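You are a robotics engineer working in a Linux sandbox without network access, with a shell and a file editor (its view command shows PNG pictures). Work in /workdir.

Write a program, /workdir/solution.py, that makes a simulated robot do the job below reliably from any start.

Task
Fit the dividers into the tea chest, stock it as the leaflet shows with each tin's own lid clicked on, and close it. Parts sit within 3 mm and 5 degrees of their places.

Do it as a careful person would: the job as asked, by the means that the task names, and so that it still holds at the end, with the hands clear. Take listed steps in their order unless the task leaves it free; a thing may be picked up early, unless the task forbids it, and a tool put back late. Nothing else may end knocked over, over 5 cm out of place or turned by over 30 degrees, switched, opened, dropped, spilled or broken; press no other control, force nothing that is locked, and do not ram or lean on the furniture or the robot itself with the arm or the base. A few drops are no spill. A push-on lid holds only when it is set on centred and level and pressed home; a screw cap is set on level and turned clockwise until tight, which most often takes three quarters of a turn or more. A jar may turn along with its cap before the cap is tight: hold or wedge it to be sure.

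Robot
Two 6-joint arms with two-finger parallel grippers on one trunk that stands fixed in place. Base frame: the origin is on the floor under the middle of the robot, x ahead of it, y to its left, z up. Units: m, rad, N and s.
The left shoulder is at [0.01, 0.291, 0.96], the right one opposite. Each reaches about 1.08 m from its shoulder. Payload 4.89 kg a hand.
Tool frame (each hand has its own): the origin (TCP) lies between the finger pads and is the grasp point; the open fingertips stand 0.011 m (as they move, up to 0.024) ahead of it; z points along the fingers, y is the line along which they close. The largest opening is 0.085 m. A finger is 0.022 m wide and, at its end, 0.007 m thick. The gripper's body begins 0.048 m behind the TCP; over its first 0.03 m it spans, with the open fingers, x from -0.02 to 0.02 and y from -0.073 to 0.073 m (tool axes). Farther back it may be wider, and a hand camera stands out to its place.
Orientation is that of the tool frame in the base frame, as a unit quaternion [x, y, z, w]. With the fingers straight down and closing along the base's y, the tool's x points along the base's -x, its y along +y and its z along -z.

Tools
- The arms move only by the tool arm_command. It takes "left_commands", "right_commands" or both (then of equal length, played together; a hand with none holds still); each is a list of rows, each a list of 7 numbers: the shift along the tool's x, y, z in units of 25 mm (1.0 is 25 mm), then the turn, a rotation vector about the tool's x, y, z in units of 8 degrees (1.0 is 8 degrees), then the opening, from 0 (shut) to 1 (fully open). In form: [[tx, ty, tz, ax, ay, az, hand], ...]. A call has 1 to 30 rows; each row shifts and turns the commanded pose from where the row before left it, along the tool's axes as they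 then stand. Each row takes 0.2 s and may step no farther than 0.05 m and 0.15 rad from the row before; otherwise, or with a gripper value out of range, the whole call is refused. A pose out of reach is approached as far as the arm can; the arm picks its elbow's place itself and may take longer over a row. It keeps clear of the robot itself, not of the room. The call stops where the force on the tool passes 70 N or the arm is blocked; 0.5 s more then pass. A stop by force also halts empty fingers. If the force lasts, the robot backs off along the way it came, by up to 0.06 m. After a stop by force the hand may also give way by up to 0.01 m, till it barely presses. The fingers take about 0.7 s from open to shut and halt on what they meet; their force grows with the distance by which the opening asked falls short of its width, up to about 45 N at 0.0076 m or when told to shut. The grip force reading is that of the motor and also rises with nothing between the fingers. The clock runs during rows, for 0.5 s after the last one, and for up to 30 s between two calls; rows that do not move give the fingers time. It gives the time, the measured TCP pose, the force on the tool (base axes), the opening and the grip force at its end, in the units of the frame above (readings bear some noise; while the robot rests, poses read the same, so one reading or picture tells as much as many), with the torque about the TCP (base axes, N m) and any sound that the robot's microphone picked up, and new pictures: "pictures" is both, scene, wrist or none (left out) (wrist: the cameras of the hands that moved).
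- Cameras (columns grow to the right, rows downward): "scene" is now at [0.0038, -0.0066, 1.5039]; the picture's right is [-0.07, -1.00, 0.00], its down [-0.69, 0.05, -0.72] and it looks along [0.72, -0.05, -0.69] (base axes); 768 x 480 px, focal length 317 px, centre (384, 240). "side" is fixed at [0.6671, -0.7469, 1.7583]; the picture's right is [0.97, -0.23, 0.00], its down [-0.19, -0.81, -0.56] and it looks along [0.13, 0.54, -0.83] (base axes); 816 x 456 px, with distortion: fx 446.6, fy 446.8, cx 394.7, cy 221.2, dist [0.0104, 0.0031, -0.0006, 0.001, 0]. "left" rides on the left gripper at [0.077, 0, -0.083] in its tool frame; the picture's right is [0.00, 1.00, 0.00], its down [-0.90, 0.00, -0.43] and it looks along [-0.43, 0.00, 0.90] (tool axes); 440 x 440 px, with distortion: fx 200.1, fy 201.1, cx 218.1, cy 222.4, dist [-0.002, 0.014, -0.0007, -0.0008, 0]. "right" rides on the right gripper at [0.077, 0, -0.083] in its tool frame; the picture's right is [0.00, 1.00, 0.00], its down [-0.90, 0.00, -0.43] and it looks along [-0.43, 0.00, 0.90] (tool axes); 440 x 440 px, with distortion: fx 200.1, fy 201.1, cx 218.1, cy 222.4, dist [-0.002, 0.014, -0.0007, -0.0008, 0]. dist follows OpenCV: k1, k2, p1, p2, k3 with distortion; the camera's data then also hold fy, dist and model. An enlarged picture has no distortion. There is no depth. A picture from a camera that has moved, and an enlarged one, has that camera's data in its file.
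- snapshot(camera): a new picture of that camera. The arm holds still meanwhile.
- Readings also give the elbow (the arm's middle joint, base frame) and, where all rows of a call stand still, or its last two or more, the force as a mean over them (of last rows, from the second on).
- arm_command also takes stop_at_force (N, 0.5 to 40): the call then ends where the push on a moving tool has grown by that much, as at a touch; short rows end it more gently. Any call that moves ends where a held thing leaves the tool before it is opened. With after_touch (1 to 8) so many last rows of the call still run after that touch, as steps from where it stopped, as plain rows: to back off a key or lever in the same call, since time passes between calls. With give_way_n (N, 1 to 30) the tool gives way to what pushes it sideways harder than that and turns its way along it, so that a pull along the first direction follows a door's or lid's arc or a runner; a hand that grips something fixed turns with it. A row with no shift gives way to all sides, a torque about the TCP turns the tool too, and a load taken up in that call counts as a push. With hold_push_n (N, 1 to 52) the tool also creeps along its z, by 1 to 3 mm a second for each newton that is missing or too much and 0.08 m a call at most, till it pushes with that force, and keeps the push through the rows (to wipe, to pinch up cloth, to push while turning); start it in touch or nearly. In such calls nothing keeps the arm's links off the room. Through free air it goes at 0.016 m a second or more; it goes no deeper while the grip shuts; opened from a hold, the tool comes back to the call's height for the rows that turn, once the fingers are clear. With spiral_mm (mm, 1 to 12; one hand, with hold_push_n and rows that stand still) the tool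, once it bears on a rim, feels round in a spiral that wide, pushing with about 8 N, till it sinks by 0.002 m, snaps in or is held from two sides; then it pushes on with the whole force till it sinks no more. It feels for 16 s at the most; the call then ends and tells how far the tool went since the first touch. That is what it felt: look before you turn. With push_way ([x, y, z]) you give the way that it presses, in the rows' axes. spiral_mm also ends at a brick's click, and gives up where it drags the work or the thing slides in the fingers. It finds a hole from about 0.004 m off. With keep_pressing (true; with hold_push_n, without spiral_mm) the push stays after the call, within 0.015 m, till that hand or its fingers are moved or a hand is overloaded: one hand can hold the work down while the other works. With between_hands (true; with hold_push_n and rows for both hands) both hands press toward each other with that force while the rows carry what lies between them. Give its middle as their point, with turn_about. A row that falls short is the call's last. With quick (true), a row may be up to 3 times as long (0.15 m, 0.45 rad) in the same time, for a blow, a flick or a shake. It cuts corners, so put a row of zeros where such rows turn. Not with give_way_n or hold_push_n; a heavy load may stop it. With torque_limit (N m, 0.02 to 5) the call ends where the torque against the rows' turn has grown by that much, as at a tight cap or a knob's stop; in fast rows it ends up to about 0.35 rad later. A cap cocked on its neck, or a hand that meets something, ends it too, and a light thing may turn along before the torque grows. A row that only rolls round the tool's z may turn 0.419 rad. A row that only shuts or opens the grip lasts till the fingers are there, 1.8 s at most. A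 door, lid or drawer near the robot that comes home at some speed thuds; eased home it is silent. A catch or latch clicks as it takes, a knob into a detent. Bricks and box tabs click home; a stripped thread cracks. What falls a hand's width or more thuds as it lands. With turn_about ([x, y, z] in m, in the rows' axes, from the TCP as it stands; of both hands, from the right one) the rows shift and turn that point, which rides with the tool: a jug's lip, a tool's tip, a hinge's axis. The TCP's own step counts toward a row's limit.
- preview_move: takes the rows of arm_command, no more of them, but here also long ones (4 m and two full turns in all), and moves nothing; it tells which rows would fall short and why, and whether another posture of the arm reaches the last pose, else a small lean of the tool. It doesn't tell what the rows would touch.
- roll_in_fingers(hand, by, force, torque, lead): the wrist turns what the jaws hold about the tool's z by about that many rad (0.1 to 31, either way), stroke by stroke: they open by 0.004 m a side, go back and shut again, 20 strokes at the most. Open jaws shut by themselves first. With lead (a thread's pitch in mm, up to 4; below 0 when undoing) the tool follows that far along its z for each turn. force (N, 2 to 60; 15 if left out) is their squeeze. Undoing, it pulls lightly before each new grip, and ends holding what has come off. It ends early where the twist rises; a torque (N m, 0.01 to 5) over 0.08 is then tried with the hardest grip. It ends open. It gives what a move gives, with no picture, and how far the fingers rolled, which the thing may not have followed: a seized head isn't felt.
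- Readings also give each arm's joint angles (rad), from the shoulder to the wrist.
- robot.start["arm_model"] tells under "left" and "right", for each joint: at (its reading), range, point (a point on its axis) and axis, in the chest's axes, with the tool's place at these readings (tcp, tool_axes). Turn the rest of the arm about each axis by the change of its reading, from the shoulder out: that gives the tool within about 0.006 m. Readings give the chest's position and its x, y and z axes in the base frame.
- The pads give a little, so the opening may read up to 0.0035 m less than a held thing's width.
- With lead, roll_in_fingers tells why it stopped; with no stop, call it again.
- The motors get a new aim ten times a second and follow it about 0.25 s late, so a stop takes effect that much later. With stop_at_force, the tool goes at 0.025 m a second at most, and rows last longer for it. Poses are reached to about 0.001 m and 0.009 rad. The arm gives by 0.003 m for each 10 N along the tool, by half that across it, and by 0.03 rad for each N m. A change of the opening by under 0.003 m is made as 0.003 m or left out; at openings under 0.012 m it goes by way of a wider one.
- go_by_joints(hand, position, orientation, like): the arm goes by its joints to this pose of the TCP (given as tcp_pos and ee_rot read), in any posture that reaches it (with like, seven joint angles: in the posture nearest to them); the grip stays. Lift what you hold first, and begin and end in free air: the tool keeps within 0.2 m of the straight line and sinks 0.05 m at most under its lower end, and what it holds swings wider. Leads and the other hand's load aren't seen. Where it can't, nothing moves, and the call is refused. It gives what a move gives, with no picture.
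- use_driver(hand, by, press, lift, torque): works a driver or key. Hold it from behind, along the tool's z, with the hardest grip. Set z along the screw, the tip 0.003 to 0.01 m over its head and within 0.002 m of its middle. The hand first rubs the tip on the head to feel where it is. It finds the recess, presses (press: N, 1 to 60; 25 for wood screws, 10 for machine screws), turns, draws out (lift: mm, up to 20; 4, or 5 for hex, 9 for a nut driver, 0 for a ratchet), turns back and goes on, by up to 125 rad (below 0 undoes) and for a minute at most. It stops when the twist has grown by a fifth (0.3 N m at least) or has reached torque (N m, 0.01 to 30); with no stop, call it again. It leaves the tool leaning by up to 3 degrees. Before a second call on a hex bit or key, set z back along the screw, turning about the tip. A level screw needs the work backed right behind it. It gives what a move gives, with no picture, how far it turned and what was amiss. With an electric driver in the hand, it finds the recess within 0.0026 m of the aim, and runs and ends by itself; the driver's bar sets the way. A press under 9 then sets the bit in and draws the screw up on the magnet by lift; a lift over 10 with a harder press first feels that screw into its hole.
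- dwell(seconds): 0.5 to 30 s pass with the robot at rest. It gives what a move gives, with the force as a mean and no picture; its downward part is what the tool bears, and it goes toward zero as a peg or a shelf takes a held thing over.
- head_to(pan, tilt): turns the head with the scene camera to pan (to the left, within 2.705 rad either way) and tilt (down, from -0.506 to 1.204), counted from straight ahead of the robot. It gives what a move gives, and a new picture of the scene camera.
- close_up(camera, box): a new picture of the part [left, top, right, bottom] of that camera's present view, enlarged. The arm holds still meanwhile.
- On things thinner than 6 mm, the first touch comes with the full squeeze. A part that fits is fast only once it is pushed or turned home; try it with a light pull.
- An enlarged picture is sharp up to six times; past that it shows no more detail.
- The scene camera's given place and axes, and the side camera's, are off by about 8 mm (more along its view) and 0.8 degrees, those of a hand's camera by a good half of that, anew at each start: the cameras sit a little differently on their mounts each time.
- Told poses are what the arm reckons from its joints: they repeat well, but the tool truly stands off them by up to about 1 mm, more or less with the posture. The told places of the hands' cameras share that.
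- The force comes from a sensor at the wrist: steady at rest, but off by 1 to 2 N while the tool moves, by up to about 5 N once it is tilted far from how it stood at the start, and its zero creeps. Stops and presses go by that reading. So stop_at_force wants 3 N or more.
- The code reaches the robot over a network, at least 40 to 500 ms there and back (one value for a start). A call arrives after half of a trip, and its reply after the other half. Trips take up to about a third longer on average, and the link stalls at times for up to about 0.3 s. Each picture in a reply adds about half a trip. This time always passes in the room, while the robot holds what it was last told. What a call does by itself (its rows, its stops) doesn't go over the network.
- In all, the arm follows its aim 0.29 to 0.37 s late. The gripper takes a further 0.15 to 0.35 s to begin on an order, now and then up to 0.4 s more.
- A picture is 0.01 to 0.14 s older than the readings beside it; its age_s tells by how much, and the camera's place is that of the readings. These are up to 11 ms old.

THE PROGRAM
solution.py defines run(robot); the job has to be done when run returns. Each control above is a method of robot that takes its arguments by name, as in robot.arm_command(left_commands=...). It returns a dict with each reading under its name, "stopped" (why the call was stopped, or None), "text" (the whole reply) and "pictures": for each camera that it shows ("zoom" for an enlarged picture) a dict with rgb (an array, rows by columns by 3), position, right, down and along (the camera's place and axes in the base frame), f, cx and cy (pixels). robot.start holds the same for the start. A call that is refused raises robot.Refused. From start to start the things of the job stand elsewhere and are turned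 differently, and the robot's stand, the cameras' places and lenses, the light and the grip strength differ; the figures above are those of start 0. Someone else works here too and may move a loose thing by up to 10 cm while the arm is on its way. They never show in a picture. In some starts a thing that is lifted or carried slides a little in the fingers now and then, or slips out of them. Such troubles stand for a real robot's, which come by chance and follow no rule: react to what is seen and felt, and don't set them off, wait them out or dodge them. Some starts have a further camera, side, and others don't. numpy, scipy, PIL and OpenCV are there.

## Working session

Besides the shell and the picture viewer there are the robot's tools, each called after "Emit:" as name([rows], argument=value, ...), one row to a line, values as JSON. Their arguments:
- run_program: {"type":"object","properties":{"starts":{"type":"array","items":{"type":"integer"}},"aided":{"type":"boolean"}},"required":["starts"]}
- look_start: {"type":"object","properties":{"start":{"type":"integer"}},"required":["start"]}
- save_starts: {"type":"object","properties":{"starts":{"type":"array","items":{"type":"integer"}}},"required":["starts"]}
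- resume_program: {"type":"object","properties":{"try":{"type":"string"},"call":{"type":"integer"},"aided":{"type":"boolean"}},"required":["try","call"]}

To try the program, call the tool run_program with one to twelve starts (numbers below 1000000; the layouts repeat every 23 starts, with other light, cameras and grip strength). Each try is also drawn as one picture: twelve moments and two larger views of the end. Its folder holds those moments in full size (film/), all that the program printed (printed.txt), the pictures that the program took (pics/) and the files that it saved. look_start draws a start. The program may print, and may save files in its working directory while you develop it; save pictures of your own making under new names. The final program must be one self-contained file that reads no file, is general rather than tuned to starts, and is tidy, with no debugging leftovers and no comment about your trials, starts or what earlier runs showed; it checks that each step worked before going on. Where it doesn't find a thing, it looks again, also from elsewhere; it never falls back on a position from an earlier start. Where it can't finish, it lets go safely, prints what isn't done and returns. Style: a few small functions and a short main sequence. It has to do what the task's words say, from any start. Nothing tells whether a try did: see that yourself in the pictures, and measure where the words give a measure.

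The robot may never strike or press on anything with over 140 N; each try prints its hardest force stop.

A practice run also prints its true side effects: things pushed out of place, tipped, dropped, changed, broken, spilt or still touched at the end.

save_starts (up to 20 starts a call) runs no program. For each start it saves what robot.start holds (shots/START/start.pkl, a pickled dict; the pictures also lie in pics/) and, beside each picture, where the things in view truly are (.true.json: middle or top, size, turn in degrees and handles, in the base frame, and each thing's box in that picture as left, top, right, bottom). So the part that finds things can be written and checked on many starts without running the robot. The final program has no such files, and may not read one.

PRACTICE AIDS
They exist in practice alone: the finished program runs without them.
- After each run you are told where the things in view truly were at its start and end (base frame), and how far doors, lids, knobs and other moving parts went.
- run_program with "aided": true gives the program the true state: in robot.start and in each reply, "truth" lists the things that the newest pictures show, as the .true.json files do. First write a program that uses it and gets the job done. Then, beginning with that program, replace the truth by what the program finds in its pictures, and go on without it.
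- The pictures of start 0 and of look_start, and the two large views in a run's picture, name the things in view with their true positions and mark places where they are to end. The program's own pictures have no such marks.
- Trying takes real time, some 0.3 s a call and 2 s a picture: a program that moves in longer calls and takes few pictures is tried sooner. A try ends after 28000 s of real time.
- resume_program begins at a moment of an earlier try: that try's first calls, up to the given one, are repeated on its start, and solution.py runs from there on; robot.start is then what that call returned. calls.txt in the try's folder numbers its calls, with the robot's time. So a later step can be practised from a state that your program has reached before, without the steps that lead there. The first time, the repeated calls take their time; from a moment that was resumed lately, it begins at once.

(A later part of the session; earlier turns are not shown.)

```bash
cd /workdir; cat src/p1_geometry.py src/p2_things.py
```

```text
"""Fits the dividers into the tea chest, stocks it as the leaflet shows and closes it.

Lengths are in mm, with z counted from the table top. Poses are 4 x 4 matrices.
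"""
from dataclasses import dataclass
from functools import lru_cache

import cv2
import numpy as np
from scipy.ndimage import gaussian_filter1d
from scipy.optimize import least_squares, linear_sum_assignment
from scipy.spatial import ConvexHull
from scipy.spatial.transform import Rotation

TABLE_TOP = np.array([0.0, 0.0, 740.0])
X, Y, Z = np.eye(3)
DEG = np.pi / 180
RANDOM = np.random.default_rng(0)


class Trouble(Exception):
    """A step did not go as planned."""


# ---------------------------------------------------------------- geometry

def pose(at=(0, 0, 0), turn=(0, 0, 0)):
    """One pose or many, from places and rotation vectors."""
    at, turn = np.broadcast_arrays(np.asarray(at, float), np.asarray(turn, float))
    T = np.zeros(at.shape[:-1] + (4, 4))
    T[..., :3, :3] = Rotation.from_rotvec(turn.reshape(-1, 3).copy()).as_matrix().reshape(at.shape + (3,))
    T[..., :3, 3], T[..., 3, 3] = at, 1
    return T


def spin(axis, degrees):
    return pose(turn=np.multiply.outer(np.asarray(degrees) * DEG, axis))


def raised(T, height):
    return pose(np.multiply.outer(height, Z)) @ T


def carried(T, points):
    """The points as they lie at each of the poses."""
    return points @ np.swapaxes(T[..., :3, :3], -1, -2) + T[..., None, :3, 3]


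def turn_between(A, B):
    """The rotation vector from pose A to pose B, in A's axes."""
    return Rotation.from_matrix(np.swapaxes(A[..., :3, :3], -1, -2) @ B[..., :3, :3]).as_rotvec()


def unit(v):
    return v / np.maximum(np.linalg.norm(v, axis=-1, keepdims=True), 1e-9)


def length(v):
    return np.linalg.norm(v, axis=-1)


def grid(*axes):
    return np.stack(np.meshgrid(*axes, indexing='ij'), -1).reshape(-1, len(axes))


def spread(low, high, step):
    """Even steps from low to high, both included."""
    return np.linspace(low, high, int(np.ceil(abs(high - low) / step)) + 1)


def shell(xs, ys, zs, step):
    """Points on the faces of a box."""
    points = grid(*(spread(*span, step) for span in (xs, ys, zs)))
    return points[((points == points.min(0)) | (points == points.max(0))).any(1)]


inv = np.linalg.inv
DOWN = spin(Y, 180)


# ---------------------------------------------------------------- the things

class Part:
    """A box, or a cylinder about z, with points on its edges and faces."""

    def __init__(self, size, at=(0, 0, 0), round=False, turn=(0, 0, 0)):
        self.half, self.round, self.pose = np.array(size) / 2, round, pose(at, turn)
        angles = np.arange(0, 360, 10) if round else np.arange(45, 360, 90)
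        ring = spin(Z, angles)[:, :3, 0] * self.half * (1 if round else np.sqrt(2))
        sides = np.roll(ring, -1, 0) - ring
        up = self.half[2] * Z
        corners = np.concatenate([ring + up, ring - up])
        normals = np.concatenate([unit(np.cross(sides, Z)), [Z, -Z]])
        lines = [(a + h, d) for a, d in zip(ring, sides) for h in (up, -up)]
        lines += [] if round else [(a - up, 2 * up) for a in ring]
        step = np.clip(max(size) / 40, 2.5, 6)
        edges = [(a + t * d, unit(d)) for a, d in lines for t in middles(length(d), step)]
        self.corners, self.normals = carried(self.pose, corners), normals @ self.pose[:3, :3].T
        self.offsets = (self.corners @ self.normals.T).max(0)
        self.edges = carried(self.pose, np.array([e[0] for e in edges]))
        self.tangents = np.array([e[1] for e in edges]) @ self.pose[:3, :3].T

    def faces(self, step):
        """Points spread over the faces, and their normals scaled by the area they stand for."""
        points, areas = [], []
        for axis in ((2,) if self.round else (0, 1, 2)):
            spans = [middles(2 * h, step) * 2 * h - h if i != axis else [-h, h] for i, h in enumerate(self.half)]
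            face = grid(*spans)
            area = np.sign(face) * np.eye(3)[axis] * 8 * self.half.prod() / self.half[axis] / len(face)
            inside = length(face[:, :2]) < (self.half[0] if self.round else np.inf)
            points, areas = points + [face[inside]], areas + [area[inside]]
        if self.round:
            girth, height = 2 * np.pi * self.half[0], 2 * self.half[2]
            angle, z = grid(360 * middles(girth, step), height * (middles(height, step) - 0.5)).T
            out = spin(Z, angle)[:, :3, 0]
            points, areas = points + [out * self.half[0] + np.outer(z, Z)], areas + [out * girth * height / len(z)]
        return carried(self.pose, np.concatenate(points)), np.concatenate(areas) @ self.pose[:3, :3].T

    def contours(self, eye):
        """Edge points and their tangents, with a cylinder's flanks as they show from the eye."""
        if not self.round:
            return self.edges, self.tangents
        x, y, _ = carried(inv(self.pose), eye[None])[0]
        flank = np.arccos(min(1, self.half[0] / np.hypot(x, y)))
        angle, z = grid(np.arctan2(y, x) + np.array([-flank, flank]), middles(2 * self.half[2], 3) * 2 - 1).T
        points = carried(self.pose, np.column_stack([np.cos(angle), np.sin(angle), z]) * self.half)
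        return np.concatenate([self.edges, points]), np.concatenate([self.tangents, 0 * points + self.pose[:3, 2]])

    def hides(self, eye, points, grow):
        """Which points lie in or behind this part as seen from the eye."""
        room, rate = self.offsets + grow - self.normals @ eye, (points - eye) @ self.normals.T
        crossing = room / np.where(abs(rate) < 1e-9, 1e-9, rate)
        return np.where(rate < 0, crossing, 0).max(1) < np.minimum(np.where(rate >= 0, crossing, 1).min(1), 1)


def middles(span, step):
    """The middles of the equal pieces of a span, as shares of it."""
    count = int(np.ceil(span / step - 1e-6))
    return (np.arange(count) + 0.5) / count


def ring(radius, z):
    return spin(Z, np.arange(0, 360, 15))[:, :3, 0] * radius + z * Z


class Shape:
    """A kind of thing.

    parts are solid, hull is what has its colour and outline what shows edges. paint names the points of the hull
    that have another colour, and shows the parts that could be mistaken for a thing of another colour. twins are
    the turns that change nothing, rests the ways it can lie and flips the turns that only its marks tell apart:
    points on a mark, points beside it and the way they face. jaws tells where fingers can close on it: the turn
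    that brings their line to y, the width there, and the ranges of x and z that the pads can touch.
    """

    def __init__(self, parts, step=15, hull=None, outline=None, paint=None, shows=None, twins=(0, 180),
                 rests=(0,), flips=(), marks=None, jaws=()):
        self.parts, self.outline, self.shows = parts, outline or parts, shows or {}
        self.flips, self.marks, self.jaws = flips, marks, jaws
        self.corners = np.concatenate([part.corners for part in parts])
        self.twins, self.rests = spin(Z, twins), self.standing(spin(X, rests))
        self.radius = length(self.corners).max()
        self.skin, self.areas = map(np.concatenate, zip(*(part.faces(step) for part in hull or parts)))
        self.paint = paint(self.skin) if paint else np.full(len(self.skin), '')

    def standing(self, T):
        """The poses raised or lowered till the shape touches the table."""
        return raised(T, -carried(T, self.corners)[..., 2].min(-1))


def chest_shape():
    walls = [Part((250, 11, 74), s * 61.5 * Y) for s in (1, -1)] + [Part((11, 112, 74), s * 119.5 * X) for s in (1, -1)]
    label, on_label = Part((84, 4, 28), (0, -67, 2)), grid(np.arange(-32, 33, 8), [-67.5], [-5, 9])
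    return Shape([Part((250, 134, 8), -33 * Z)] + walls, 15, [BOX], [BOX, Part((228, 112, 66), 4 * Z)],
                 shows={'yellow': [label], 'tan': [label]}, flips=[spin(Z, 180)],
                 marks=(on_label, on_label + np.outer(np.sign(on_label[:, 2]), 16 * Z), -Y))


def cover_shape():
    slab, knob = Part((250, 134, 10), -8 * Z), Part((24, 24, 12), 11 * Z, round=True)
    frame = [Part((250, 19, 10), (0, y, -8)) for y in (-57.5, 57.5)] + [Part((20, 96, 10), (x, 0, -8)) for x in (-115, 0, 115)]
    cleats = [Part((8, 110, 4), (x, 0, -15)) for x in (-109, 109)]
    return Shape([slab, knob] + cleats, 9, frame + [knob], [slab, knob], lambda p: np.where(p[:, 2] > 0, 'yellow', ''),
                 {'white': [slab], 'yellow': [knob]}, jaws=[(spin(Z, a), 24, (0, 0), (5, 17)) for a in range(0, 180, 15)])


def leaflet_shape():
    def board(y, height):
        return Part((420, height, 1), (SLANT @ pose(y * Y))[:3, 3], turn=60 * DEG * X)

    def paint(points):
        on_sheet = carried(inv(SLANT), points)[:, None, :2]
        dark = (abs(on_sheet - [(-133, 68), (0, -100), (133, -103)]) < [(36, 20), (42, 24), (58, 32)]).all(2).any(1)
        return np.where(dark, 'wood', '')

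    parts = [board(y, 30) for y in range(-135, 136, 30)] + [Part((420, 180, 6), (0, 15, 3))]
    return Shape(parts, 18, [board(0, 300)], [board(0, 300)], paint, {'wood': parts, 'tan': parts}, twins=[0])


def divider_shape(span, slots, slot_z):
    on_slot = grid(slots, [-2], slot_z + np.array([-4, 0, 4]))
    return Shape([Part((span, 4, 44))], 8, rests=(0, 90), flips=[spin(X, 180)],
                 marks=(on_slot, on_slot + 9 * X, -Y),
                 jaws=[(pose(), 4, (5 - span / 2, span / 2 - 5), (-22, 22)), (spin(X, 90), 44, (-50, 50), (-2, 2))])


def rack_shape(members):
    """The rack with the dividers that stand in it."""
    plates = [Part(2 * part.half, at) for part, at in members]
    return Shape([RACK_BASE] + plates, 10, plates or None, plates or None, twins=[0])


BOX, RACK_BASE, SLANT = Part((250, 134, 74)), Part((90, 142, 20), 10 * Z), pose(136 * Z) @ spin(X, 60)
CHEST, COVER, LEAFLET = chest_shape(), cover_shape(), leaflet_shape()
LONG, SHORT = divider_shape(234, [-58, 0, 58], 13), divider_shape(118, [0], -13)
TIN = Shape([Part((46, 46, 56), round=True)], 6, paint=lambda p: np.where(p[:, 2] > 27.9, 'tea', ''),
            twins=range(0, 360, 15), rests=(0, 90, 180), jaws=[(pose(), 46, (0, 0), (-28, 28))])
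LID = Shape([Part((52, 52, 11), round=True)], 5, twins=range(0, 360, 15), flips=[spin(X, 180)],
            jaws=[(pose(), 52, (0, 0), (-5.5, 4.5))])
CARTON = Shape([Part((49, 49, 60))], 7, twins=range(0, 360, 90), rests=(0, 90), flips=[spin(X, 180)],
               marks=(ring(12.5, 30), ring(17, 30), Z), jaws=[(pose(), 49, (-24, 24), (-30, 30))])
RACK_SLOTS = [(0, y, 28) for y in (51, 17, -17, -51)]
TIN_COLOURS, CARTON_COLOURS = ('red', 'yellow', 'green', 'blue'), ('white', 'orange', 'teal', 'purple')


@dataclass(eq=False)
class Thing:
    """pose is None till it has been seen; host is what it sits in; seat is its place in the chest's frame."""
    name: str
    shape: Shape
    colour: str = ''
    pose: np.ndarray = None
    host: 'Thing' = None
    seat: np.ndarray = None

    @property
    def at(self):
        return self.pose[:3, 3]

    @property
    def corners(self):
        return carried(self.pose, self.shape.corners)
```

```bash
cd /workdir; cat src/p3_vision.py
```

```text
# ---------------------------------------------------------------- seeing

# Colours against the table's, in logarithms: red - green, blue - green, brightness.
PALETTE = {'table': [(0, 0, 0), (0, 0, -0.4)],
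           'white': [(-0.07, 0.13, 0.85), (-0.07, 0.14, 0.45), (-0.05, 0.09, 0.1)],
           'dark': [(-0.06, 0.12, -1.0), (0.03, 0.08, -1.3)],
           'wood': [(0.24, -0.11, -0.45), (0.24, -0.11, -0.9), (0.36, -0.32, -0.85), (0.37, -0.3, -1.4)],
           'tan': [(0.12, -0.2, 0.1), (0.13, -0.23, -0.25), (0.15, -0.26, -0.65)],
           'tea': [(0.11, 0.07, -0.75), (-0.17, -0.22, -0.65)],
           'red': [(1.05, -0.03, -0.85), (0.9, 0.12, -0.45), (0.55, 0.03, -0.55)],
           'yellow': [(0.12, -1.15, -0.25), (0.1, -0.75, -0.2)],
           'green': [(-0.62, -0.35, -0.65), (-0.37, -0.17, -0.3)],
           'blue': [(-0.5, 0.69, -0.55), (-0.25, 0.5, -0.5)],
           'orange': [(0.54, -0.74, -0.4), (0.47, -0.48, -0.1), (0.32, -0.22, 0.15)],
           'teal': [(-0.85, 0.19, -0.4), (-0.48, 0.13, -0.45), (-0.27, 0.07, -0.55)],
           'purple': [(0.26, 0.74, -0.35), (0.15, 0.45, -0.35)]}
COLOURS = list(PALETTE)


def camera_pose(picture):
    axes = np.array([picture[name] for name in ('right', 'down', 'along')]).T
    return pose(1000 * np.asarray(picture['position']) - TABLE_TOP, Rotation.from_matrix(axes).as_rotvec())


def colour_shares(shades):
    """How likely each colour of the palette is, for pixels given against the table's colour."""
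    red, green, blue = np.moveaxis(np.log(shades + 0.1), -1, 0)
    a, b, light = red - green, blue - green, (red + green + blue) / 3 - 0.1
    likelihoods = []
    for samples in PALETTE.values():
        total = 0
        for a0, b0, light0 in samples:
            depth = np.hypot(a0, b0)
            c, s = np.float32((a0 / depth, b0 / depth) if depth else (1, 0))
            along, across = np.float32((0.03 + 0.15 * depth, 0.03 + 0.06 * depth))
            miss = ((c * a + s * b - float(depth)) / along) ** 2 + ((c * b - s * a) / across) ** 2
            total = total + (1 + (miss + ((light - light0) / 0.28) ** 2) / 8) ** -5.5 / (along * across)
        likelihoods.append(total)
    return np.array(likelihoods) / np.sum(likelihoods, 0)


class View:
    """A picture with its camera, and the parts of the hand that may be in the way."""

    def __init__(self, picture, eye, blockers=()):
        self.eye, self.told, self.blockers = eye, camera_pose(picture), list(blockers)
        self.f, self.centre = picture['f'], np.array([picture['cx'], picture['cy']]) - 0.5
        self.rgb = np.asarray(picture['rgb'], np.float32)
        self.size = np.array(self.rgb.shape[1::-1])
        self.tones = cv2.GaussianBlur(self.rgb, (0, 0), 0.8)
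        self.shares = None

    @property
    def pose(self):
        return self.told @ self.eye.error

    def project(self, points):
        q = (points - self.pose[:3, 3]) @ self.pose[:3, :3]
        return self.f * q[..., :2] / np.maximum(q[..., 2:], 1) + self.centre

    def inside(self, pixels, border=0):
        return ((pixels >= border) & (pixels <= self.size - 1 - border)).all(-1)

    def onto(self, pixels, height):
        """Where the pixels' rays meet a level plane."""
        rays = np.column_stack([(pixels - self.centre) / self.f, np.ones(len(pixels))]) @ self.pose[:3, :3].T
        return self.pose[:3, 3] + rays * ((height - self.pose[2, 3]) / np.minimum(rays[:, 2], -1e-3))[:, None]

    def share(self, colour):
        if self.shares is None:
            self.shares = colour_shares(cv2.GaussianBlur(self.rgb, (0, 0), 1) / self.eye.table)
        return self.shares[COLOURS.index(colour)]

    def evidence(self, colour, others):
        """1 where the colour shows, -1 on the bare table, a little under 0 where something else does."""
        if colour == 'tea':
            return sum(map(self.share, ('tea', 'wood', 'tan', 'dark'))) - 0.3 - 0.7 * self.share('table')
        taken = np.zeros(self.rgb.shape[:2], np.uint8)
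        for thing in others:
            for part in thing.shape.parts if thing.colour == colour else thing.shape.shows.get(colour, []):
                pixels = np.clip(self.project(carried(thing.pose, part.corners)), -9999, 9999)
                cv2.fillConvexPoly(taken, cv2.convexHull(pixels.astype(np.int32)), 1)
        taken = cv2.dilate(taken, np.ones((5, 5)))
        return 1.3 * self.share(colour) * (1 - taken) - 0.3 - 0.7 * self.share('table')

    def hidden(self, points, things, grow):
        """Which points lie behind the things or the hand."""
        hidden = np.zeros(len(points), bool)
        for thing in list(things) + self.blockers:
            local = carried(inv(thing.pose), np.vstack([self.pose[:3, 3], points]))
            for part in thing.shape.parts:
                hidden |= part.hides(local[0], local[1:], grow)
        return hidden


class Eye:
    """A camera on the head or on a hand, with its mounting error and the table's colour as it sees it."""

    def __init__(self, robot, name, arm=None):
        self.robot, self.name, self.arm, self.picture = robot, name, arm, robot.start['pictures'][name]
        self.mount = inv(arm.pose) @ camera_pose(self.picture) if arm else None
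        self.error, self.table, self.trust = np.eye(4), None, 1 if arm else 0.1

    def look(self, points, blockers=()):
        """A picture enlarged around the points."""
        camera = self.arm.pose @ self.mount if self.arm else camera_pose(self.picture)
        q = carried(inv(camera @ self.error), points)
        size = np.array(self.picture['rgb'].shape[1::-1])
        pixels = q[:, :2] / np.maximum(q[:, 2:], 10) * self.picture['f'] + (self.picture['cx'], self.picture['cy'])
        low, high = np.clip(pixels.min(0), 0, size), np.clip(pixels.max(0), 0, size)
        half = np.clip(((high - low) / size).max(), 1 / 6, 1) * size / 2
        middle = np.clip((low + high) / 2, half, size - half)
        reply = self.robot.close_up(camera=self.name, box=[round(v) for v in (*(middle - half), *(middle + half))])
        return View(reply['pictures']['zoom'], self, blockers)


def pick(image, pixels):
    """The image between its pixels; 0 outside it."""
    flat = pixels.reshape(-1, 2).astype(np.float32)
    maps = np.resize(flat, (len(flat) // 1000 + 1, 1000, 2))
    values = cv2.remap(image, maps, None, cv2.INTER_LINEAR).reshape(-1, *image.shape[2:])
    return values[:len(flat)].reshape(pixels.shape[:-1] + image.shape[2:])


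def freedom(shape, shifts=(1, 1, 0), turns=(0, 0, 1), axes=np.eye(4)):
    """The ways a thing may move, as a matrix that maps unit steps to shifts and turns of about 1 mm."""
    R, none = axes[:3, :3], np.zeros((3, 3))
    return np.block([[R * shifts, none], [none, R * turns / shape.radius]])


def nudged(T, twist):
    """Poses shifted, and turned about their own origins, in the table's axes."""
    moved = pose(turn=twist[..., 3:]) @ T
    moved[..., :3, 3] = T[..., :3, 3] + twist[..., :3]
    return moved


def colour_fit(thing, views, others):
    """A function that scores poses by the area of the right colour that they cover, and gives the area in view."""
    shape = thing.shape
    layers = [(view, shape.paint == paint, view.evidence(paint or thing.colour, others))
              for view in views for paint in np.unique(shape.paint)]

    def score(T):
        total, seen = 0, 0
        for view, chosen, evidence in layers:
            eye = (inv(T) @ view.pose)[..., None, :3, 3]
            areas = np.maximum((unit(eye - shape.skin[chosen]) * shape.areas[chosen]).sum(-1), 0)
            pixels = view.project(carried(T, shape.skin[chosen]))
            total, seen = total + (areas * pick(evidence, pixels)).sum(-1), seen + (areas * view.inside(pixels)).sum(-1)
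        return total, seen
    return score


def climb(score, seeds, ways, stride, finest=0.5):
    """Improves the best seeds by random steps that shrink; gives the best pose and its score."""
    poses, scores = seeds, score(seeds)
    for count, size in zip(np.geomspace(30, 3, 12).astype(int), np.geomspace(stride, finest, 12)):
        poses = poses[np.argsort(-scores)[:count]]
        twists = size * RANDOM.standard_normal((len(poses), 240 // len(poses), 6)) @ ways.T
        twists[:, 0] = 0
        tries = nudged(poses[:, None], twists)
        results = score(tries)
        poses, scores = tries[np.arange(len(poses)), results.argmax(1)], results.max(1)
    return poses[scores.argmax()], scores.max()


class Edges:
    """Points on a thing's edges at pose T, with the picture's contrast within reach (mm) across them."""

    def __init__(self, view, thing, T, others, reach):
        eye = (inv(T) @ view.pose)[:3, 3]
        points, tangents = map(np.concatenate, zip(*(part.contours(eye) for part in thing.shape.outline)))
        world = carried(T, points)
        pixels = view.project(world)
        keep = view.inside(pixels, 6) & ~view.hidden(world, others, 1)
        keep &= ~np.any([part.hides(eye, points, -0.3) for part in thing.shape.parts], 0)
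        self.view, self.points, self.pixels = view, points[keep], pixels[keep]
        self.scales = ((world[keep] - view.pose[:3, 3]) @ view.pose[:3, 2]) / view.f
        along = unit(view.project(carried(T, self.points + tangents[keep])) - self.pixels)
        self.normals = along[:, ::-1] * (1, -1)
        self.span = int(min(reach / self.scales.min(initial=9), 60)) + 4
        strips = self.pixels[:, None, None] + np.arange(-4, 5, 2)[:, None] * along[:, None, None] \
            + np.arange(-self.span, self.span + 1)[:, None, None] * self.normals[:, None, None]
        tones = pick(view.tones, strips).mean(2)
        slope = length(np.diff(tones, axis=1)) / (25 + tones.mean((1, 2)))[:, None]
        before, peak, after = slope[:, :-2], slope[:, 1:-1], slope[:, 2:]
        shift = (after - before) / np.maximum(4 * peak - 2 * after - 2 * before, 1e-6)
        self.places = np.arange(1.5 - self.span, self.span - 1) + np.clip(shift, -0.5, 0.5)
        self.peaks = np.where((peak >= before) & (peak > after), peak ** 2 / (peak ** 2 + 0.06 ** 2), 0)
        self.ridges = gaussian_filter1d(self.peaks, max(1, 0.6 / self.scales.min(initial=9)), mode='constant')

    def offsets(self, T):
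        return ((self.view.project(carried(T, self.points)) - self.pixels) * self.normals).sum(-1)

    def score(self, T):
        column = np.clip(np.rint(self.offsets(T) + self.span - 1.5), 0, 2 * self.span - 3).astype(int)
        return self.ridges[np.arange(len(self.points)), column].sum(-1)

    def misses(self, T, spread):
        """How far (mm) each point is from the edge it fits best, and how well it does."""
        misses = (self.offsets(T)[:, None] - self.places) * self.scales[:, None]
        worth = self.peaks * np.exp(-0.5 * misses ** 2 / (spread ** 2 + 0.25 * self.scales[:, None] ** 2))
        best = np.arange(len(misses)), worth.argmax(1)
        return misses[best], worth[best]

    def rates(self, T):
        """How the misses change with a twist of the thing."""
        C, world = self.view.pose, carried(T, self.points)
        q = (world - C[:3, 3]) @ C[:3, :3]
        g = np.column_stack([self.normals, -(self.normals * q[:, :2]).sum(1) / q[:, 2]]) @ C[:3, :3].T
        return np.hstack([g, np.cross(world - T[:3, 3], g)])


def adjust(T, edges, ways):
    """Moves the pose till the edges agree best."""
    for spread in (1.5, 1, 0.7, 0.5, 0.4, 0.4):
        normal, pull = np.eye(6), np.zeros(6)
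        for e in edges:
            (misses, weights), rates = e.misses(T, spread), e.rates(T) @ ways
            weighted = rates.T * weights * e.view.eye.trust
            normal, pull = normal + weighted @ rates, pull - weighted @ misses
        T = nudged(T, ways @ np.linalg.solve(normal, pull))
    return T


def refine(thing, T, views, others, ways, reach=4):
    """Fits the pose to the edges in the views; gives it and how well the edges then agree (0 to 1)."""
    if reach:
        edges = [Edges(view, thing, T, others, 2 * reach) for view in views]
        seeds = nudged(T, np.linspace(0, 0.6 * reach, 600)[:, None] * RANDOM.standard_normal((600, 6)) @ ways.T)
        T, _ = climb(lambda U: sum(e.score(U) for e in edges), seeds, ways, reach / 3, 0.15)
    edges = [Edges(view, thing, T, others, 3) for view in views]
    T = adjust(T, edges, ways)
    agreement = np.concatenate([e.misses(T, 0.5)[1] for e in edges])
    return T, agreement.sum() / max(len(agreement), 30)


def solve_mounts(T, sightings):
    """Finds the cameras' mounting errors and the chest's pose from where each view saw it; gives the worst miss too."""
    eyes = list({id(view.eye): view.eye for view, _ in sightings}.values())
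    play = np.array([6, 6, 10, 0.01, 0.01, 0.01])
    seen = [carried(inv(view.pose) @ U, BOX.corners) for view, U in sightings]

    def misses(x):
        chest = nudged(T, np.array([x[0], x[1], 0, 0, 0, x[2] / 100]))
        errors = [pose(e[:3], e[3:]) for e in x[3:].reshape(-1, 6) * play]
        return np.array([carried(inv(view.told @ errors[eyes.index(view.eye)]) @ chest, BOX.corners) - corners
                         for (view, _), corners in zip(sightings, seen)]), chest, errors

    x = least_squares(lambda x: np.r_[misses(x)[0].ravel(), 0.5 * x[3:]], np.zeros(3 + 6 * len(eyes))).x
    left, chest, errors = misses(x)
    for eye, error in zip(eyes, errors):
        eye.error = error
    return chest, length(left).mean(1).max()


def search(thing, views, others, allowed, rest):
    """The pose, lying as rest does, that fits the thing's colour best; None where the colour does not show."""
    fit, seeds = colour_fit(thing, views, others), []
    for view in views:
        pixels = np.argwhere(view.evidence(thing.colour, others) > 0.4)[:, ::-1]
        if len(pixels) > 10:
            places = view.onto(RANDOM.choice(pixels, 8000), (rest @ pose(thing.shape.skin.mean(0)))[2, 3]) * (1, 1, 0)
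            seeds += list(places[allowed(places)][:1200 // len(views)])
    if not seeds:
        return None
    seeds = pose(seeds) @ spin(Z, RANDOM.uniform(0, 360, len(seeds))) @ rest
    return climb(lambda T: fit(T)[0] - 1e6 * ~allowed(T[..., :3, 3]), seeds, freedom(thing.shape), 4 + thing.shape.radius / 8)[0]


@dataclass
class Sighting:
    """A pose with the share of its outline that has the right colour, and the agreement of its edges."""
    pose: np.ndarray
    fill: float
    edges: float

    @property
    def worth(self):
        return self.fill + self.edges


def sighting(thing, T, views, others, ways, reach=4):
    T, edges = refine(thing, T, views, others, ways, reach)
    score, area = colour_fit(thing, views, others)(T)
    return Sighting(T, score / max(area, 100), edges)


def mark_votes(thing, views, others):
    """For the thing's pose and its flips: whether the marks show where they then would be; 0 where out of sight."""
    on, beside, facing = thing.shape.marks
    votes = np.zeros(1 + len(thing.shape.flips))
    for i, T in enumerate([thing.pose] + [thing.pose @ flip for flip in thing.shape.flips]):
        for view in views:
            spots = carried(T, np.stack([on, beside]))
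            pixels, slant = view.project(spots), unit(view.pose[:3, 3] - spots[0]) @ T[:3, :3] @ facing
            seen = (slant > 0.2) & (view.inside(pixels, 2) & ~view.hidden(spots.reshape(-1, 3), others, 2).reshape(2, -1)).all(0)
            marked, plain = pick(view.share(thing.colour), pixels)
            votes[i] += (seen * slant * plain * (1 - 2 * marked)).mean()
    return votes
```

```bash
cd /workdir; cat src/p4_arm.py
```

```text
# ---------------------------------------------------------------- the arms

FULL_OPENING = 85.0
HAND_BODY = [((-22, 22), (-75, 75), (-90, -48)),      # knuckles
             ((-45, 45), (-45, 45), (-200, -80)),     # body
             ((40, 102), (-26, 26), (-125, -78)),     # camera
             ((-59, -40), (-20, 20), (-127, -79))]    # plug
BODY_POINTS = np.concatenate([shell(*box, 14) for box in HAND_BODY])
JOINT_BALL = 62 * unit(shell((-1, 1), (-1, 1), (-1, 0), 0.5))


def fingertip(width):
    """How far the fingertips stand ahead of the TCP at this opening."""
    return np.sqrt(57.5 ** 2 - (width / 2 - 5.6) ** 2) - 33


def finger_boxes(width):
    """Pad, backing and link of both fingers, in the tool frame."""
    y, z = width / 2, fingertip(width)
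    one = [((-11, 11), (y, y + 7), (z - 37, z)), ((-7, 7), (y + 7, y + 12.5), (z - 45, z - 7)),
           ((-19, 19), (y, y + 35), (-60, z - 42))]
    return one + [(xs, (-ys[1], -ys[0]), zs) for xs, ys, zs in one]


def hand_points(width):
    fingers = [shell(*box, 9 if i % 3 == 2 else 3.7) for i, box in enumerate(finger_boxes(width))]
    return np.concatenate(fingers + [BODY_POINTS])


@lru_cache
def hand_shape(width):
    return Shape([Part(np.ptp(box, axis=1), np.mean(box, axis=1)) for box in finger_boxes(width) + HAND_BODY[:2]], 99)


class Ground:
    """A height map of the things on the table, each grown sideways by a margin."""
    LOW, HIGH = np.array([400, -800]), np.array([1350, 900])

    def __init__(self, things, margin):
        self.cell = 0.5 if margin < 4 else 2.0
        self.heights = np.zeros(((self.HIGH - self.LOW) / self.cell).astype(int)[::-1], np.float32)
        solids = [carried(t.pose, part.corners) for t in things for part in t.shape.parts]
        for corners in sorted(solids, key=lambda c: c[:, 2].max()):
            outline = cv2.convexHull(np.rint(16 * (corners[:, :2] - self.LOW) / self.cell).astype(np.int32))
            top = float(corners[:, 2].max())
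            cv2.fillConvexPoly(self.heights, outline, top, shift=4)
            cv2.polylines(self.heights, [outline], True, top, max(1, round(2 * margin / self.cell)), shift=4)

    def at(self, points):
        cell = np.rint((np.clip(points[..., :2], self.LOW, self.HIGH - 2) - self.LOW) / self.cell).astype(int)
        return self.heights[cell[..., 1], cell[..., 0]]

    def lack(self, points):
        """How far each set of points has to rise to be clear."""
        return (self.at(points) - points[..., 2]).max(-1)


def sweep(A, B, turns=0, via=(0, 0, 0), pivot=(0, 0, 0)):
    """Closely spaced poses from A to B: a turn about the vertical and a tilt, on a line bent by via."""
    D = B[:3, :3] @ A[:3, :3].T
    yaw = np.arctan2(D[1, 0] - D[0, 1], D[0, 0] + D[1, 1]) + 2 * np.pi * turns
    tilt = Rotation.from_matrix(pose(turn=-yaw * Z)[:3, :3] @ D).as_rotvec()
    a, b = (A @ pose(pivot))[:3, 3], (B @ pose(pivot))[:3, 3]
    n = max((length(b - a) + 2 * length(via)) / 8, (abs(yaw) + length(tilt)) / 0.03, 1)
    t = np.linspace(0, 1, int(n) + 2)[:, None]
    path = pose(turn=t * yaw * Z) @ pose(turn=t * tilt) @ A
    path[:, :3, 3] = a + t * (b - a) + np.sin(np.pi * t) * via
    return path @ inv(pose(pivot))


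class Arm:
    """One UR5e arm with its gripper."""

    def __init__(self, robot, side):
        self.robot, self.side, self.reading = robot, side, robot.start
        self.mirror = np.array([1, -1 if side == 'left' else 1, 1])
        self.base = 1000 * np.add(robot.start['chest position'], robot.start['arm_model'][side]['point'][0]) - TABLE_TOP
        self.home = pose(self.base + (400, -90 * self.mirror[1], 130)) @ DOWN
        self.width = FULL_OPENING
        self.eye = Eye(robot, side, self)

    @property
    def pose(self):
        return pose(1000 * np.array(self.reading[self.side + '_tcp_pos']) - TABLE_TOP,
                    Rotation.from_quat(self.reading[self.side + '_ee_rot']).as_rotvec())

    @property
    def opening(self):
        return 1000 * self.reading[self.side + '_opening']

    @property
    def hand(self):
        return Thing('hand', hand_shape(max(0, round(self.opening))), pose=self.pose)

    def posture(self, T):
        """For tool poses: the strain (inf out of reach), the wrist's roll and the places of its last joints."""
        x, z = T[..., :3, 0] * self.mirror, T[..., :3, 2] * self.mirror
        wrist = (T[..., :3, 3] - self.base) * self.mirror - 242 * z
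        pan = np.arctan2(wrist[..., 1], wrist[..., 0]) - np.arcsin(134 / np.maximum(length(wrist[..., :2]), 135))
        aside = np.stack([-np.sin(pan), np.cos(pan), 0 * pan], -1)
        back = unit(np.cross(aside, z))
        forearm = wrist + 100 * back - 134 * aside
        roll = np.arctan2((np.cross(back, x) * z).sum(-1), (back * x).sum(-1))
        reach = length(forearm)
        able = (reach < 812) & (reach > 230) & (abs(roll) < 2.9) & (abs((aside * z).sum(-1)) < 0.95)
        strain = (np.maximum(reach - 785, 0) / 20) ** 2 + 3 * np.maximum(abs(roll) - 2.5, 0)
        joints = np.stack([wrist, wrist + 100 * back, forearm, 0.87 * forearm], -2)
        return np.where(able, strain, np.inf), roll, joints * self.mirror + self.base

    def lack(self, ground, T, points):
        """How far tool poses have to rise till these points of the tool and the wrist are clear."""
        balls = self.posture(T)[2][..., None, :] + JOINT_BALL
        return np.maximum(ground.lack(carried(T, points)), ground.lack(balls).max(-1))

    def route(self, start, goal, ground, points, clearance):
        """The cheapest way up, across and down, as legs of poses; None where there is none."""
        inward = unit((self.base - (start + goal)[:3, 3] / 2) * (1, 1, 0))
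        best, least = None, np.inf
        for bend in (0, 60, 150):
            for turns in (0, 1, -1):
                path = sweep(start, goal, turns, bend * inward)
                if abs(np.diff(self.posture(path)[1])).max() > 1:
                    continue
                lift = np.maximum(self.lack(ground, path, points) + clearance, 0)
                path = raised(path, lift.max())
                cost = 3 * lift.max() + bend + len(path) + 10 * self.posture(path)[0].max()
                if cost < least:
                    best, least = [sweep(start, path[0]), path, sweep(path[-1], goal)], cost
        return best

    def send(self, rows, **options):
        self.reading = self.robot.arm_command(**{self.side + '_commands': rows}, **options)
        return self.reading['stopped']

    def still(self, count):
        return [[0.0] * 6 + [float(self.width / FULL_OPENING)]] * count

    def follow(self, legs, step=40, **options):
        """Moves along the legs, pausing at their ends; gives the reason where it was stopped."""
        stations = []
        for leg in legs:
            moved = length(np.diff(leg[:, :3, 3], axis=0)).max() / step
            turned = length(turn_between(leg[:-1], leg[1:])).max() / 0.12
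            if (len(leg) - 1) * max(moved, turned) > 0.002:
                stride = max(1, int(1 / max(moved, turned)))
                stations += list(leg[stride:-1:stride]) + [leg[-1]] * 2
        for first in range(0, len(stations), 29):
            chain = np.array([self.pose] + stations[first:first + 29])
            shifts = (inv(chain[:-1]) @ chain[1:])[:, :3, 3] / 25
            turns = turn_between(chain[:-1], chain[1:]) / (8 * DEG)
            rows = np.column_stack([shifts, turns, np.full(len(turns), self.width / FULL_OPENING)]).tolist()
            if stopped := self.send(rows + self.still(1), **options):
                return stopped
        return None

    def go(self, goal, **options):
        return self.follow([sweep(self.pose, goal)], **options)

    def set_width(self, width):
        self.width = float(np.clip(width, 0, FULL_OPENING))
        self.send(self.still(4))

    def travel(self, goal, things, load=np.zeros((0, 3)), clearance=20, **options):
        """Goes over the things to the goal, with the load's points (in the tool frame) kept clear too."""
        points = np.concatenate([hand_points(max(self.opening, 0)), load])
        legs = self.route(self.pose, goal, Ground(things, 12), points, clearance)
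        if legs is None:
            raise Trouble(f'no way for the {self.side} arm')
        return self.follow(legs, **options)

    def viewpoint(self, target, distance, ground, liking=lambda T: 0):
        """A tool pose from which the hand's camera sees the target clear of the fingers."""
        outward = np.arctan2(*(target - self.base)[1::-1]) / DEG
        swing, lean, yaw = grid(np.arange(-90, 91, 30), np.arange(0, 61, 6), np.arange(0, 360, 15)).T
        T = spin(Z, outward + swing) @ spin(Y, -lean) @ spin(Z, yaw) @ DOWN
        T = pose(target) @ T @ pose(-self.eye.mount[:3, 3] - distance * unit(Z - 0.14 * X))
        cost = self.posture(T)[0] + lean / 20 + abs(swing) / 200 + liking(T)
        cost[self.lack(ground, T, hand_points(FULL_OPENING)) > -20] = np.inf
        if not np.isfinite(cost.min()):
            raise Trouble(f'no viewpoint for the {self.side} arm')
        return T[np.argmin(cost)]
```

```bash
cd /workdir; cat src/p5_bench.py
```

```text
# ---------------------------------------------------------------- the bench

WORK_AREA = grid((560, 1150), (-640, 700), (0, 80))
LID_MARKS = [(-21, 3), (-5, -1), (11, -5), (27, -9)]                    # on the leaflet, step 5
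CARTON_MARKS = [(107, -8), (123.5, -12), (140, -16), (156, -20)]        # step 6


class Bench:
    """The arms, the cameras and what is known of the things on the table."""

    def __init__(self, robot):
        self.robot, self.head, self.arms = robot, Eye(robot, 'scene'), [Arm(robot, 'left'), Arm(robot, 'right')]
        self.chest, self.leaflet = Thing('tea chest', CHEST, 'wood'), Thing('leaflet', LEAFLET, 'white')
        self.cover, self.rack = Thing('tea chest lid', COVER, 'wood'), Thing('rack', Shape([RACK_BASE]), 'wood')
        self.dividers = [Thing('long divider', LONG, 'tan', host=self.rack)]
        self.dividers += [Thing(f'short divider {n}', SHORT, 'tan', host=self.rack) for n in (1, 2, 3)]
        self.cartons = {c: Thing(f'{c} tea bag carton', CARTON, c) for c in CARTON_COLOURS}
        self.tins = {c: Thing(f'{c} tea tin', TIN, c) for c in TIN_COLOURS}
        self.lids = {c: Thing(f'{c} tin lid', LID, c) for c in TIN_COLOURS}
        self.things = [self.chest, self.leaflet, self.cover, self.rack, *self.dividers,
                       *self.cartons.values(), *self.tins.values(), *self.lids.values()]
        self.table = None

    def known(self, *but):
        return [t for t in self.things if t.pose is not None and t not in but]

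    def put(self, thing, T):
        """Notes the thing's new pose; what sits in it goes along."""
        for rider in self.known():
            if rider.host is thing:
                rider.pose = T @ inv(thing.pose) @ rider.pose
        thing.pose = T

    def on_table(self, points, margin=0):
        normals, offsets = self.table[:, :2], self.table[:, 2]
        inside = (points[..., :2] @ normals.T + offsets < -margin).all(-1)
        return inside & (points[..., 0] < WORK_AREA[:, 0].max()) & (points[..., 1] < WORK_AREA[:, 1].max())

    def look(self, eye, points):
        view = eye.look(points, [arm.hand for arm in self.arms if eye.arm in (None, arm)])
        if eye.table is None:
            bare = grid(np.arange(640, 1000, 8), np.arange(-400, 500, 8), [0])
            bare = bare[view.inside(view.project(bare)) & ~view.hidden(bare, self.known(), 12)]
            eye.table = np.median(pick(view.rgb, view.project(bare)), 0)
        return view

    def look_at(self, eye, thing, margin=12):
        return self.look(eye, (thing.corners[:, None] + grid((-margin, margin), (-margin, margin), [0])).reshape(-1, 3))

    def park(self):
        for arm in self.arms:
            if length((arm.pose - arm.home)[:3, 3]) > 20:
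                arm.travel(arm.home, self.known())

    def find_table(self):
        self.head.picture = self.robot.head_to(pan=0.04, tilt=0.62)['pictures']['scene']
        view = self.look(self.head, WORK_AREA)
        _, labels, stats, _ = cv2.connectedComponentsWithStats(cv2.erode(np.uint8(view.share('table') > 0.6), np.ones((3, 3))))
        top = np.argwhere(labels == 1 + stats[1:, cv2.CC_STAT_AREA].argmax())[:, ::-1]
        self.table = ConvexHull(view.onto(top, 0)[:, :2]).equations - (0, 0, 25)

    def find(self, thing, views, rests=None, near=None):
        """The best sighting of the thing on the table, at its known pose or elsewhere; None where there is none."""
        others, ways = [t for t in self.known(thing) if t.host is not thing], freedom(thing.shape)
        blocked = Ground([t for t in others if t.host is None], 4)

        def allowed(points):
            close = True if near is None else length((points - near)[..., :2]) < 160
            return self.on_table(points) & close & (blocked.at(points) == 0)

        found = [] if thing.pose is None else [sighting(thing, thing.pose, views, self.known(thing), ways)]
        for rest in thing.shape.rests[:1] if rests is None else rests:
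            if (T := search(thing, views, others, allowed, rest)) is not None:
                found += [sighting(thing, T, views, self.known(thing), ways, reach) for reach in (4, 4 + thing.shape.radius / 6)]
        found = [s for s in found if s.fill > 0.1 and s.edges > 0.3 and self.on_table(s.pose[:3, 3])]
        return max(found, key=lambda s: s.worth, default=None)

    def find_rack(self, views):
        """Finds the rack by the dividers that stand in it."""
        members = [(d, slot) for d, slot in zip(self.dividers, RACK_SLOTS) if d.host is self.rack]
        whole = Thing('rack', rack_shape([(d.shape.parts[0], slot) for d, slot in members]), 'tan' if members else 'wood', self.rack.pose)
        for thing in [self.rack] + [d for d, _ in members]:
            thing.pose = None
        seen = self.find(whole, views)
        self.rack.pose = seen.pose if seen else whole.pose
        for divider, slot in members if self.rack.pose is not None else []:
            divider.pose = self.rack.pose @ pose(slot)

    def survey(self):
        """Looks over the table with the head's camera and notes what has moved."""
        self.park()
        views = [self.look(self.head, WORK_AREA)]
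        for thing in self.things:
            if thing is self.rack:
                self.find_rack(views)
            elif thing.host is None and (seen := self.find(thing, views)):
                if thing.pose is None or length(seen.pose[:3, 3] - thing.at) > 7:
                    self.put(thing, nearest_twin(thing, seen.pose))

    def sight_chest(self, view):
        """The chest's pose as this view alone has it, with all its six freedoms."""
        others = self.known(self.chest)
        T = search(self.chest, [view], others, lambda p: length((p - self.chest.at)[..., :2]) < 130, CHEST.rests[0])
        starts = [self.chest.pose] + ([] if T is None else 2 * [nearest_twin(self.chest, T)])
        T, _ = max((refine(self.chest, T, [view], [], freedom(CHEST, (1, 1, 1), (0.1, 0.1, 0.4)), 20) for T in starts),
                   key=lambda fit: fit[1])
        T, _ = refine(self.chest, T, [view], [], freedom(CHEST, (1, 1, 1), (1, 1, 1)), 3)
        return refine(self.chest, T, [view], [], 3 * freedom(CHEST, (1, 1, 1), (1, 1, 1)), 0)

    def view_chest(self, arm, liking):
        arm.travel(arm.viewpoint(self.chest.at, 270, Ground(self.known(), 12), liking), self.known())
        return self.look_at(arm.eye, self.chest, 25)

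    def calibrate(self):
        """Finds how the cameras really sit by looking at the chest from several sides; gives those views."""
        for _ in range(3):
            views = [self.look_at(self.head, self.chest, 40)]
            for arm in self.arms:
                views += [self.view_chest(arm, lambda T: 4 * abs(arm.posture(T)[1] - roll)) for roll in (-2.2, -0.7, 0.7, 2.2)]
                self.park()
            fits = [(view, *self.sight_chest(view)) for view in views]
            fits = [(view, T) for view, T, edges in fits if edges > 0.5]
            enough = all(sum(view.eye is eye for view, _ in fits) >= n for eye, n in
                         [(self.head, 1)] + [(arm.eye, 3) for arm in self.arms])
            if enough:
                self.chest.pose, worst = solve_mounts(self.chest.pose, fits)
                if worst < 3:
                    return views
            self.survey()
        raise Trouble('the views of the chest do not agree')

    def find_front(self, views):
        """Turns the chest's frame so that its label is on the -y side."""
        for side in (1, -1, 1, -1, None):
            front, back = mark_votes(self.chest, views, self.known(self.chest))
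            if abs(front - back) > 0.3:
                self.chest.pose = self.chest.pose @ spin(Z, 180 * (back > front))
                return
            if side:
                arm = self.arms[0]
                views.append(self.view_chest(arm, lambda T: 8 * abs(
                    unit((T @ arm.eye.mount)[:, :3, 3] - self.chest.at) @ self.chest.pose[:3, 1] - 0.7 * side)))
        raise Trouble("the chest's label does not show")

    def read_leaflet(self):
        """The colours of the tins and of the cartons, from left to right as the leaflet has them."""
        spots = grid(np.arange(-4, 5, 2), np.arange(-2, 5, 2))
        sheet = np.array([[(x + dx, y + dy, 0) for dx, dy in spots] for x, y in LID_MARKS + CARTON_MARKS])
        view = self.look_at(self.head, self.leaflet)
        self.leaflet.pose = sighting(self.leaflet, self.leaflet.pose, [view], self.known(self.leaflet), freedom(LEAFLET), 10).pose
        pixels = view.project(carried(self.leaflet.pose @ SLANT, sheet))
        rows = []
        for colours, marks in ((TIN_COLOURS, pixels[:4]), (CARTON_COLOURS, pixels[4:])):
            shares = np.array([pick(view.share(c), marks).mean(1) for c in colours]).T
            places, order = linear_sum_assignment(-shares)
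            if np.sort(shares[places, order])[1] < 0.25:
                raise Trouble('the leaflet cannot be read')
            rows.append([colours[i] for i in order])
        return rows


def nearest_twin(thing, T):
    """Of the poses that look like T, the one nearest to the thing's known pose."""
    if thing.pose is None:
        return T
    twins = T @ thing.shape.twins
    return twins[length(turn_between(thing.pose, twins)).argmin()]
```

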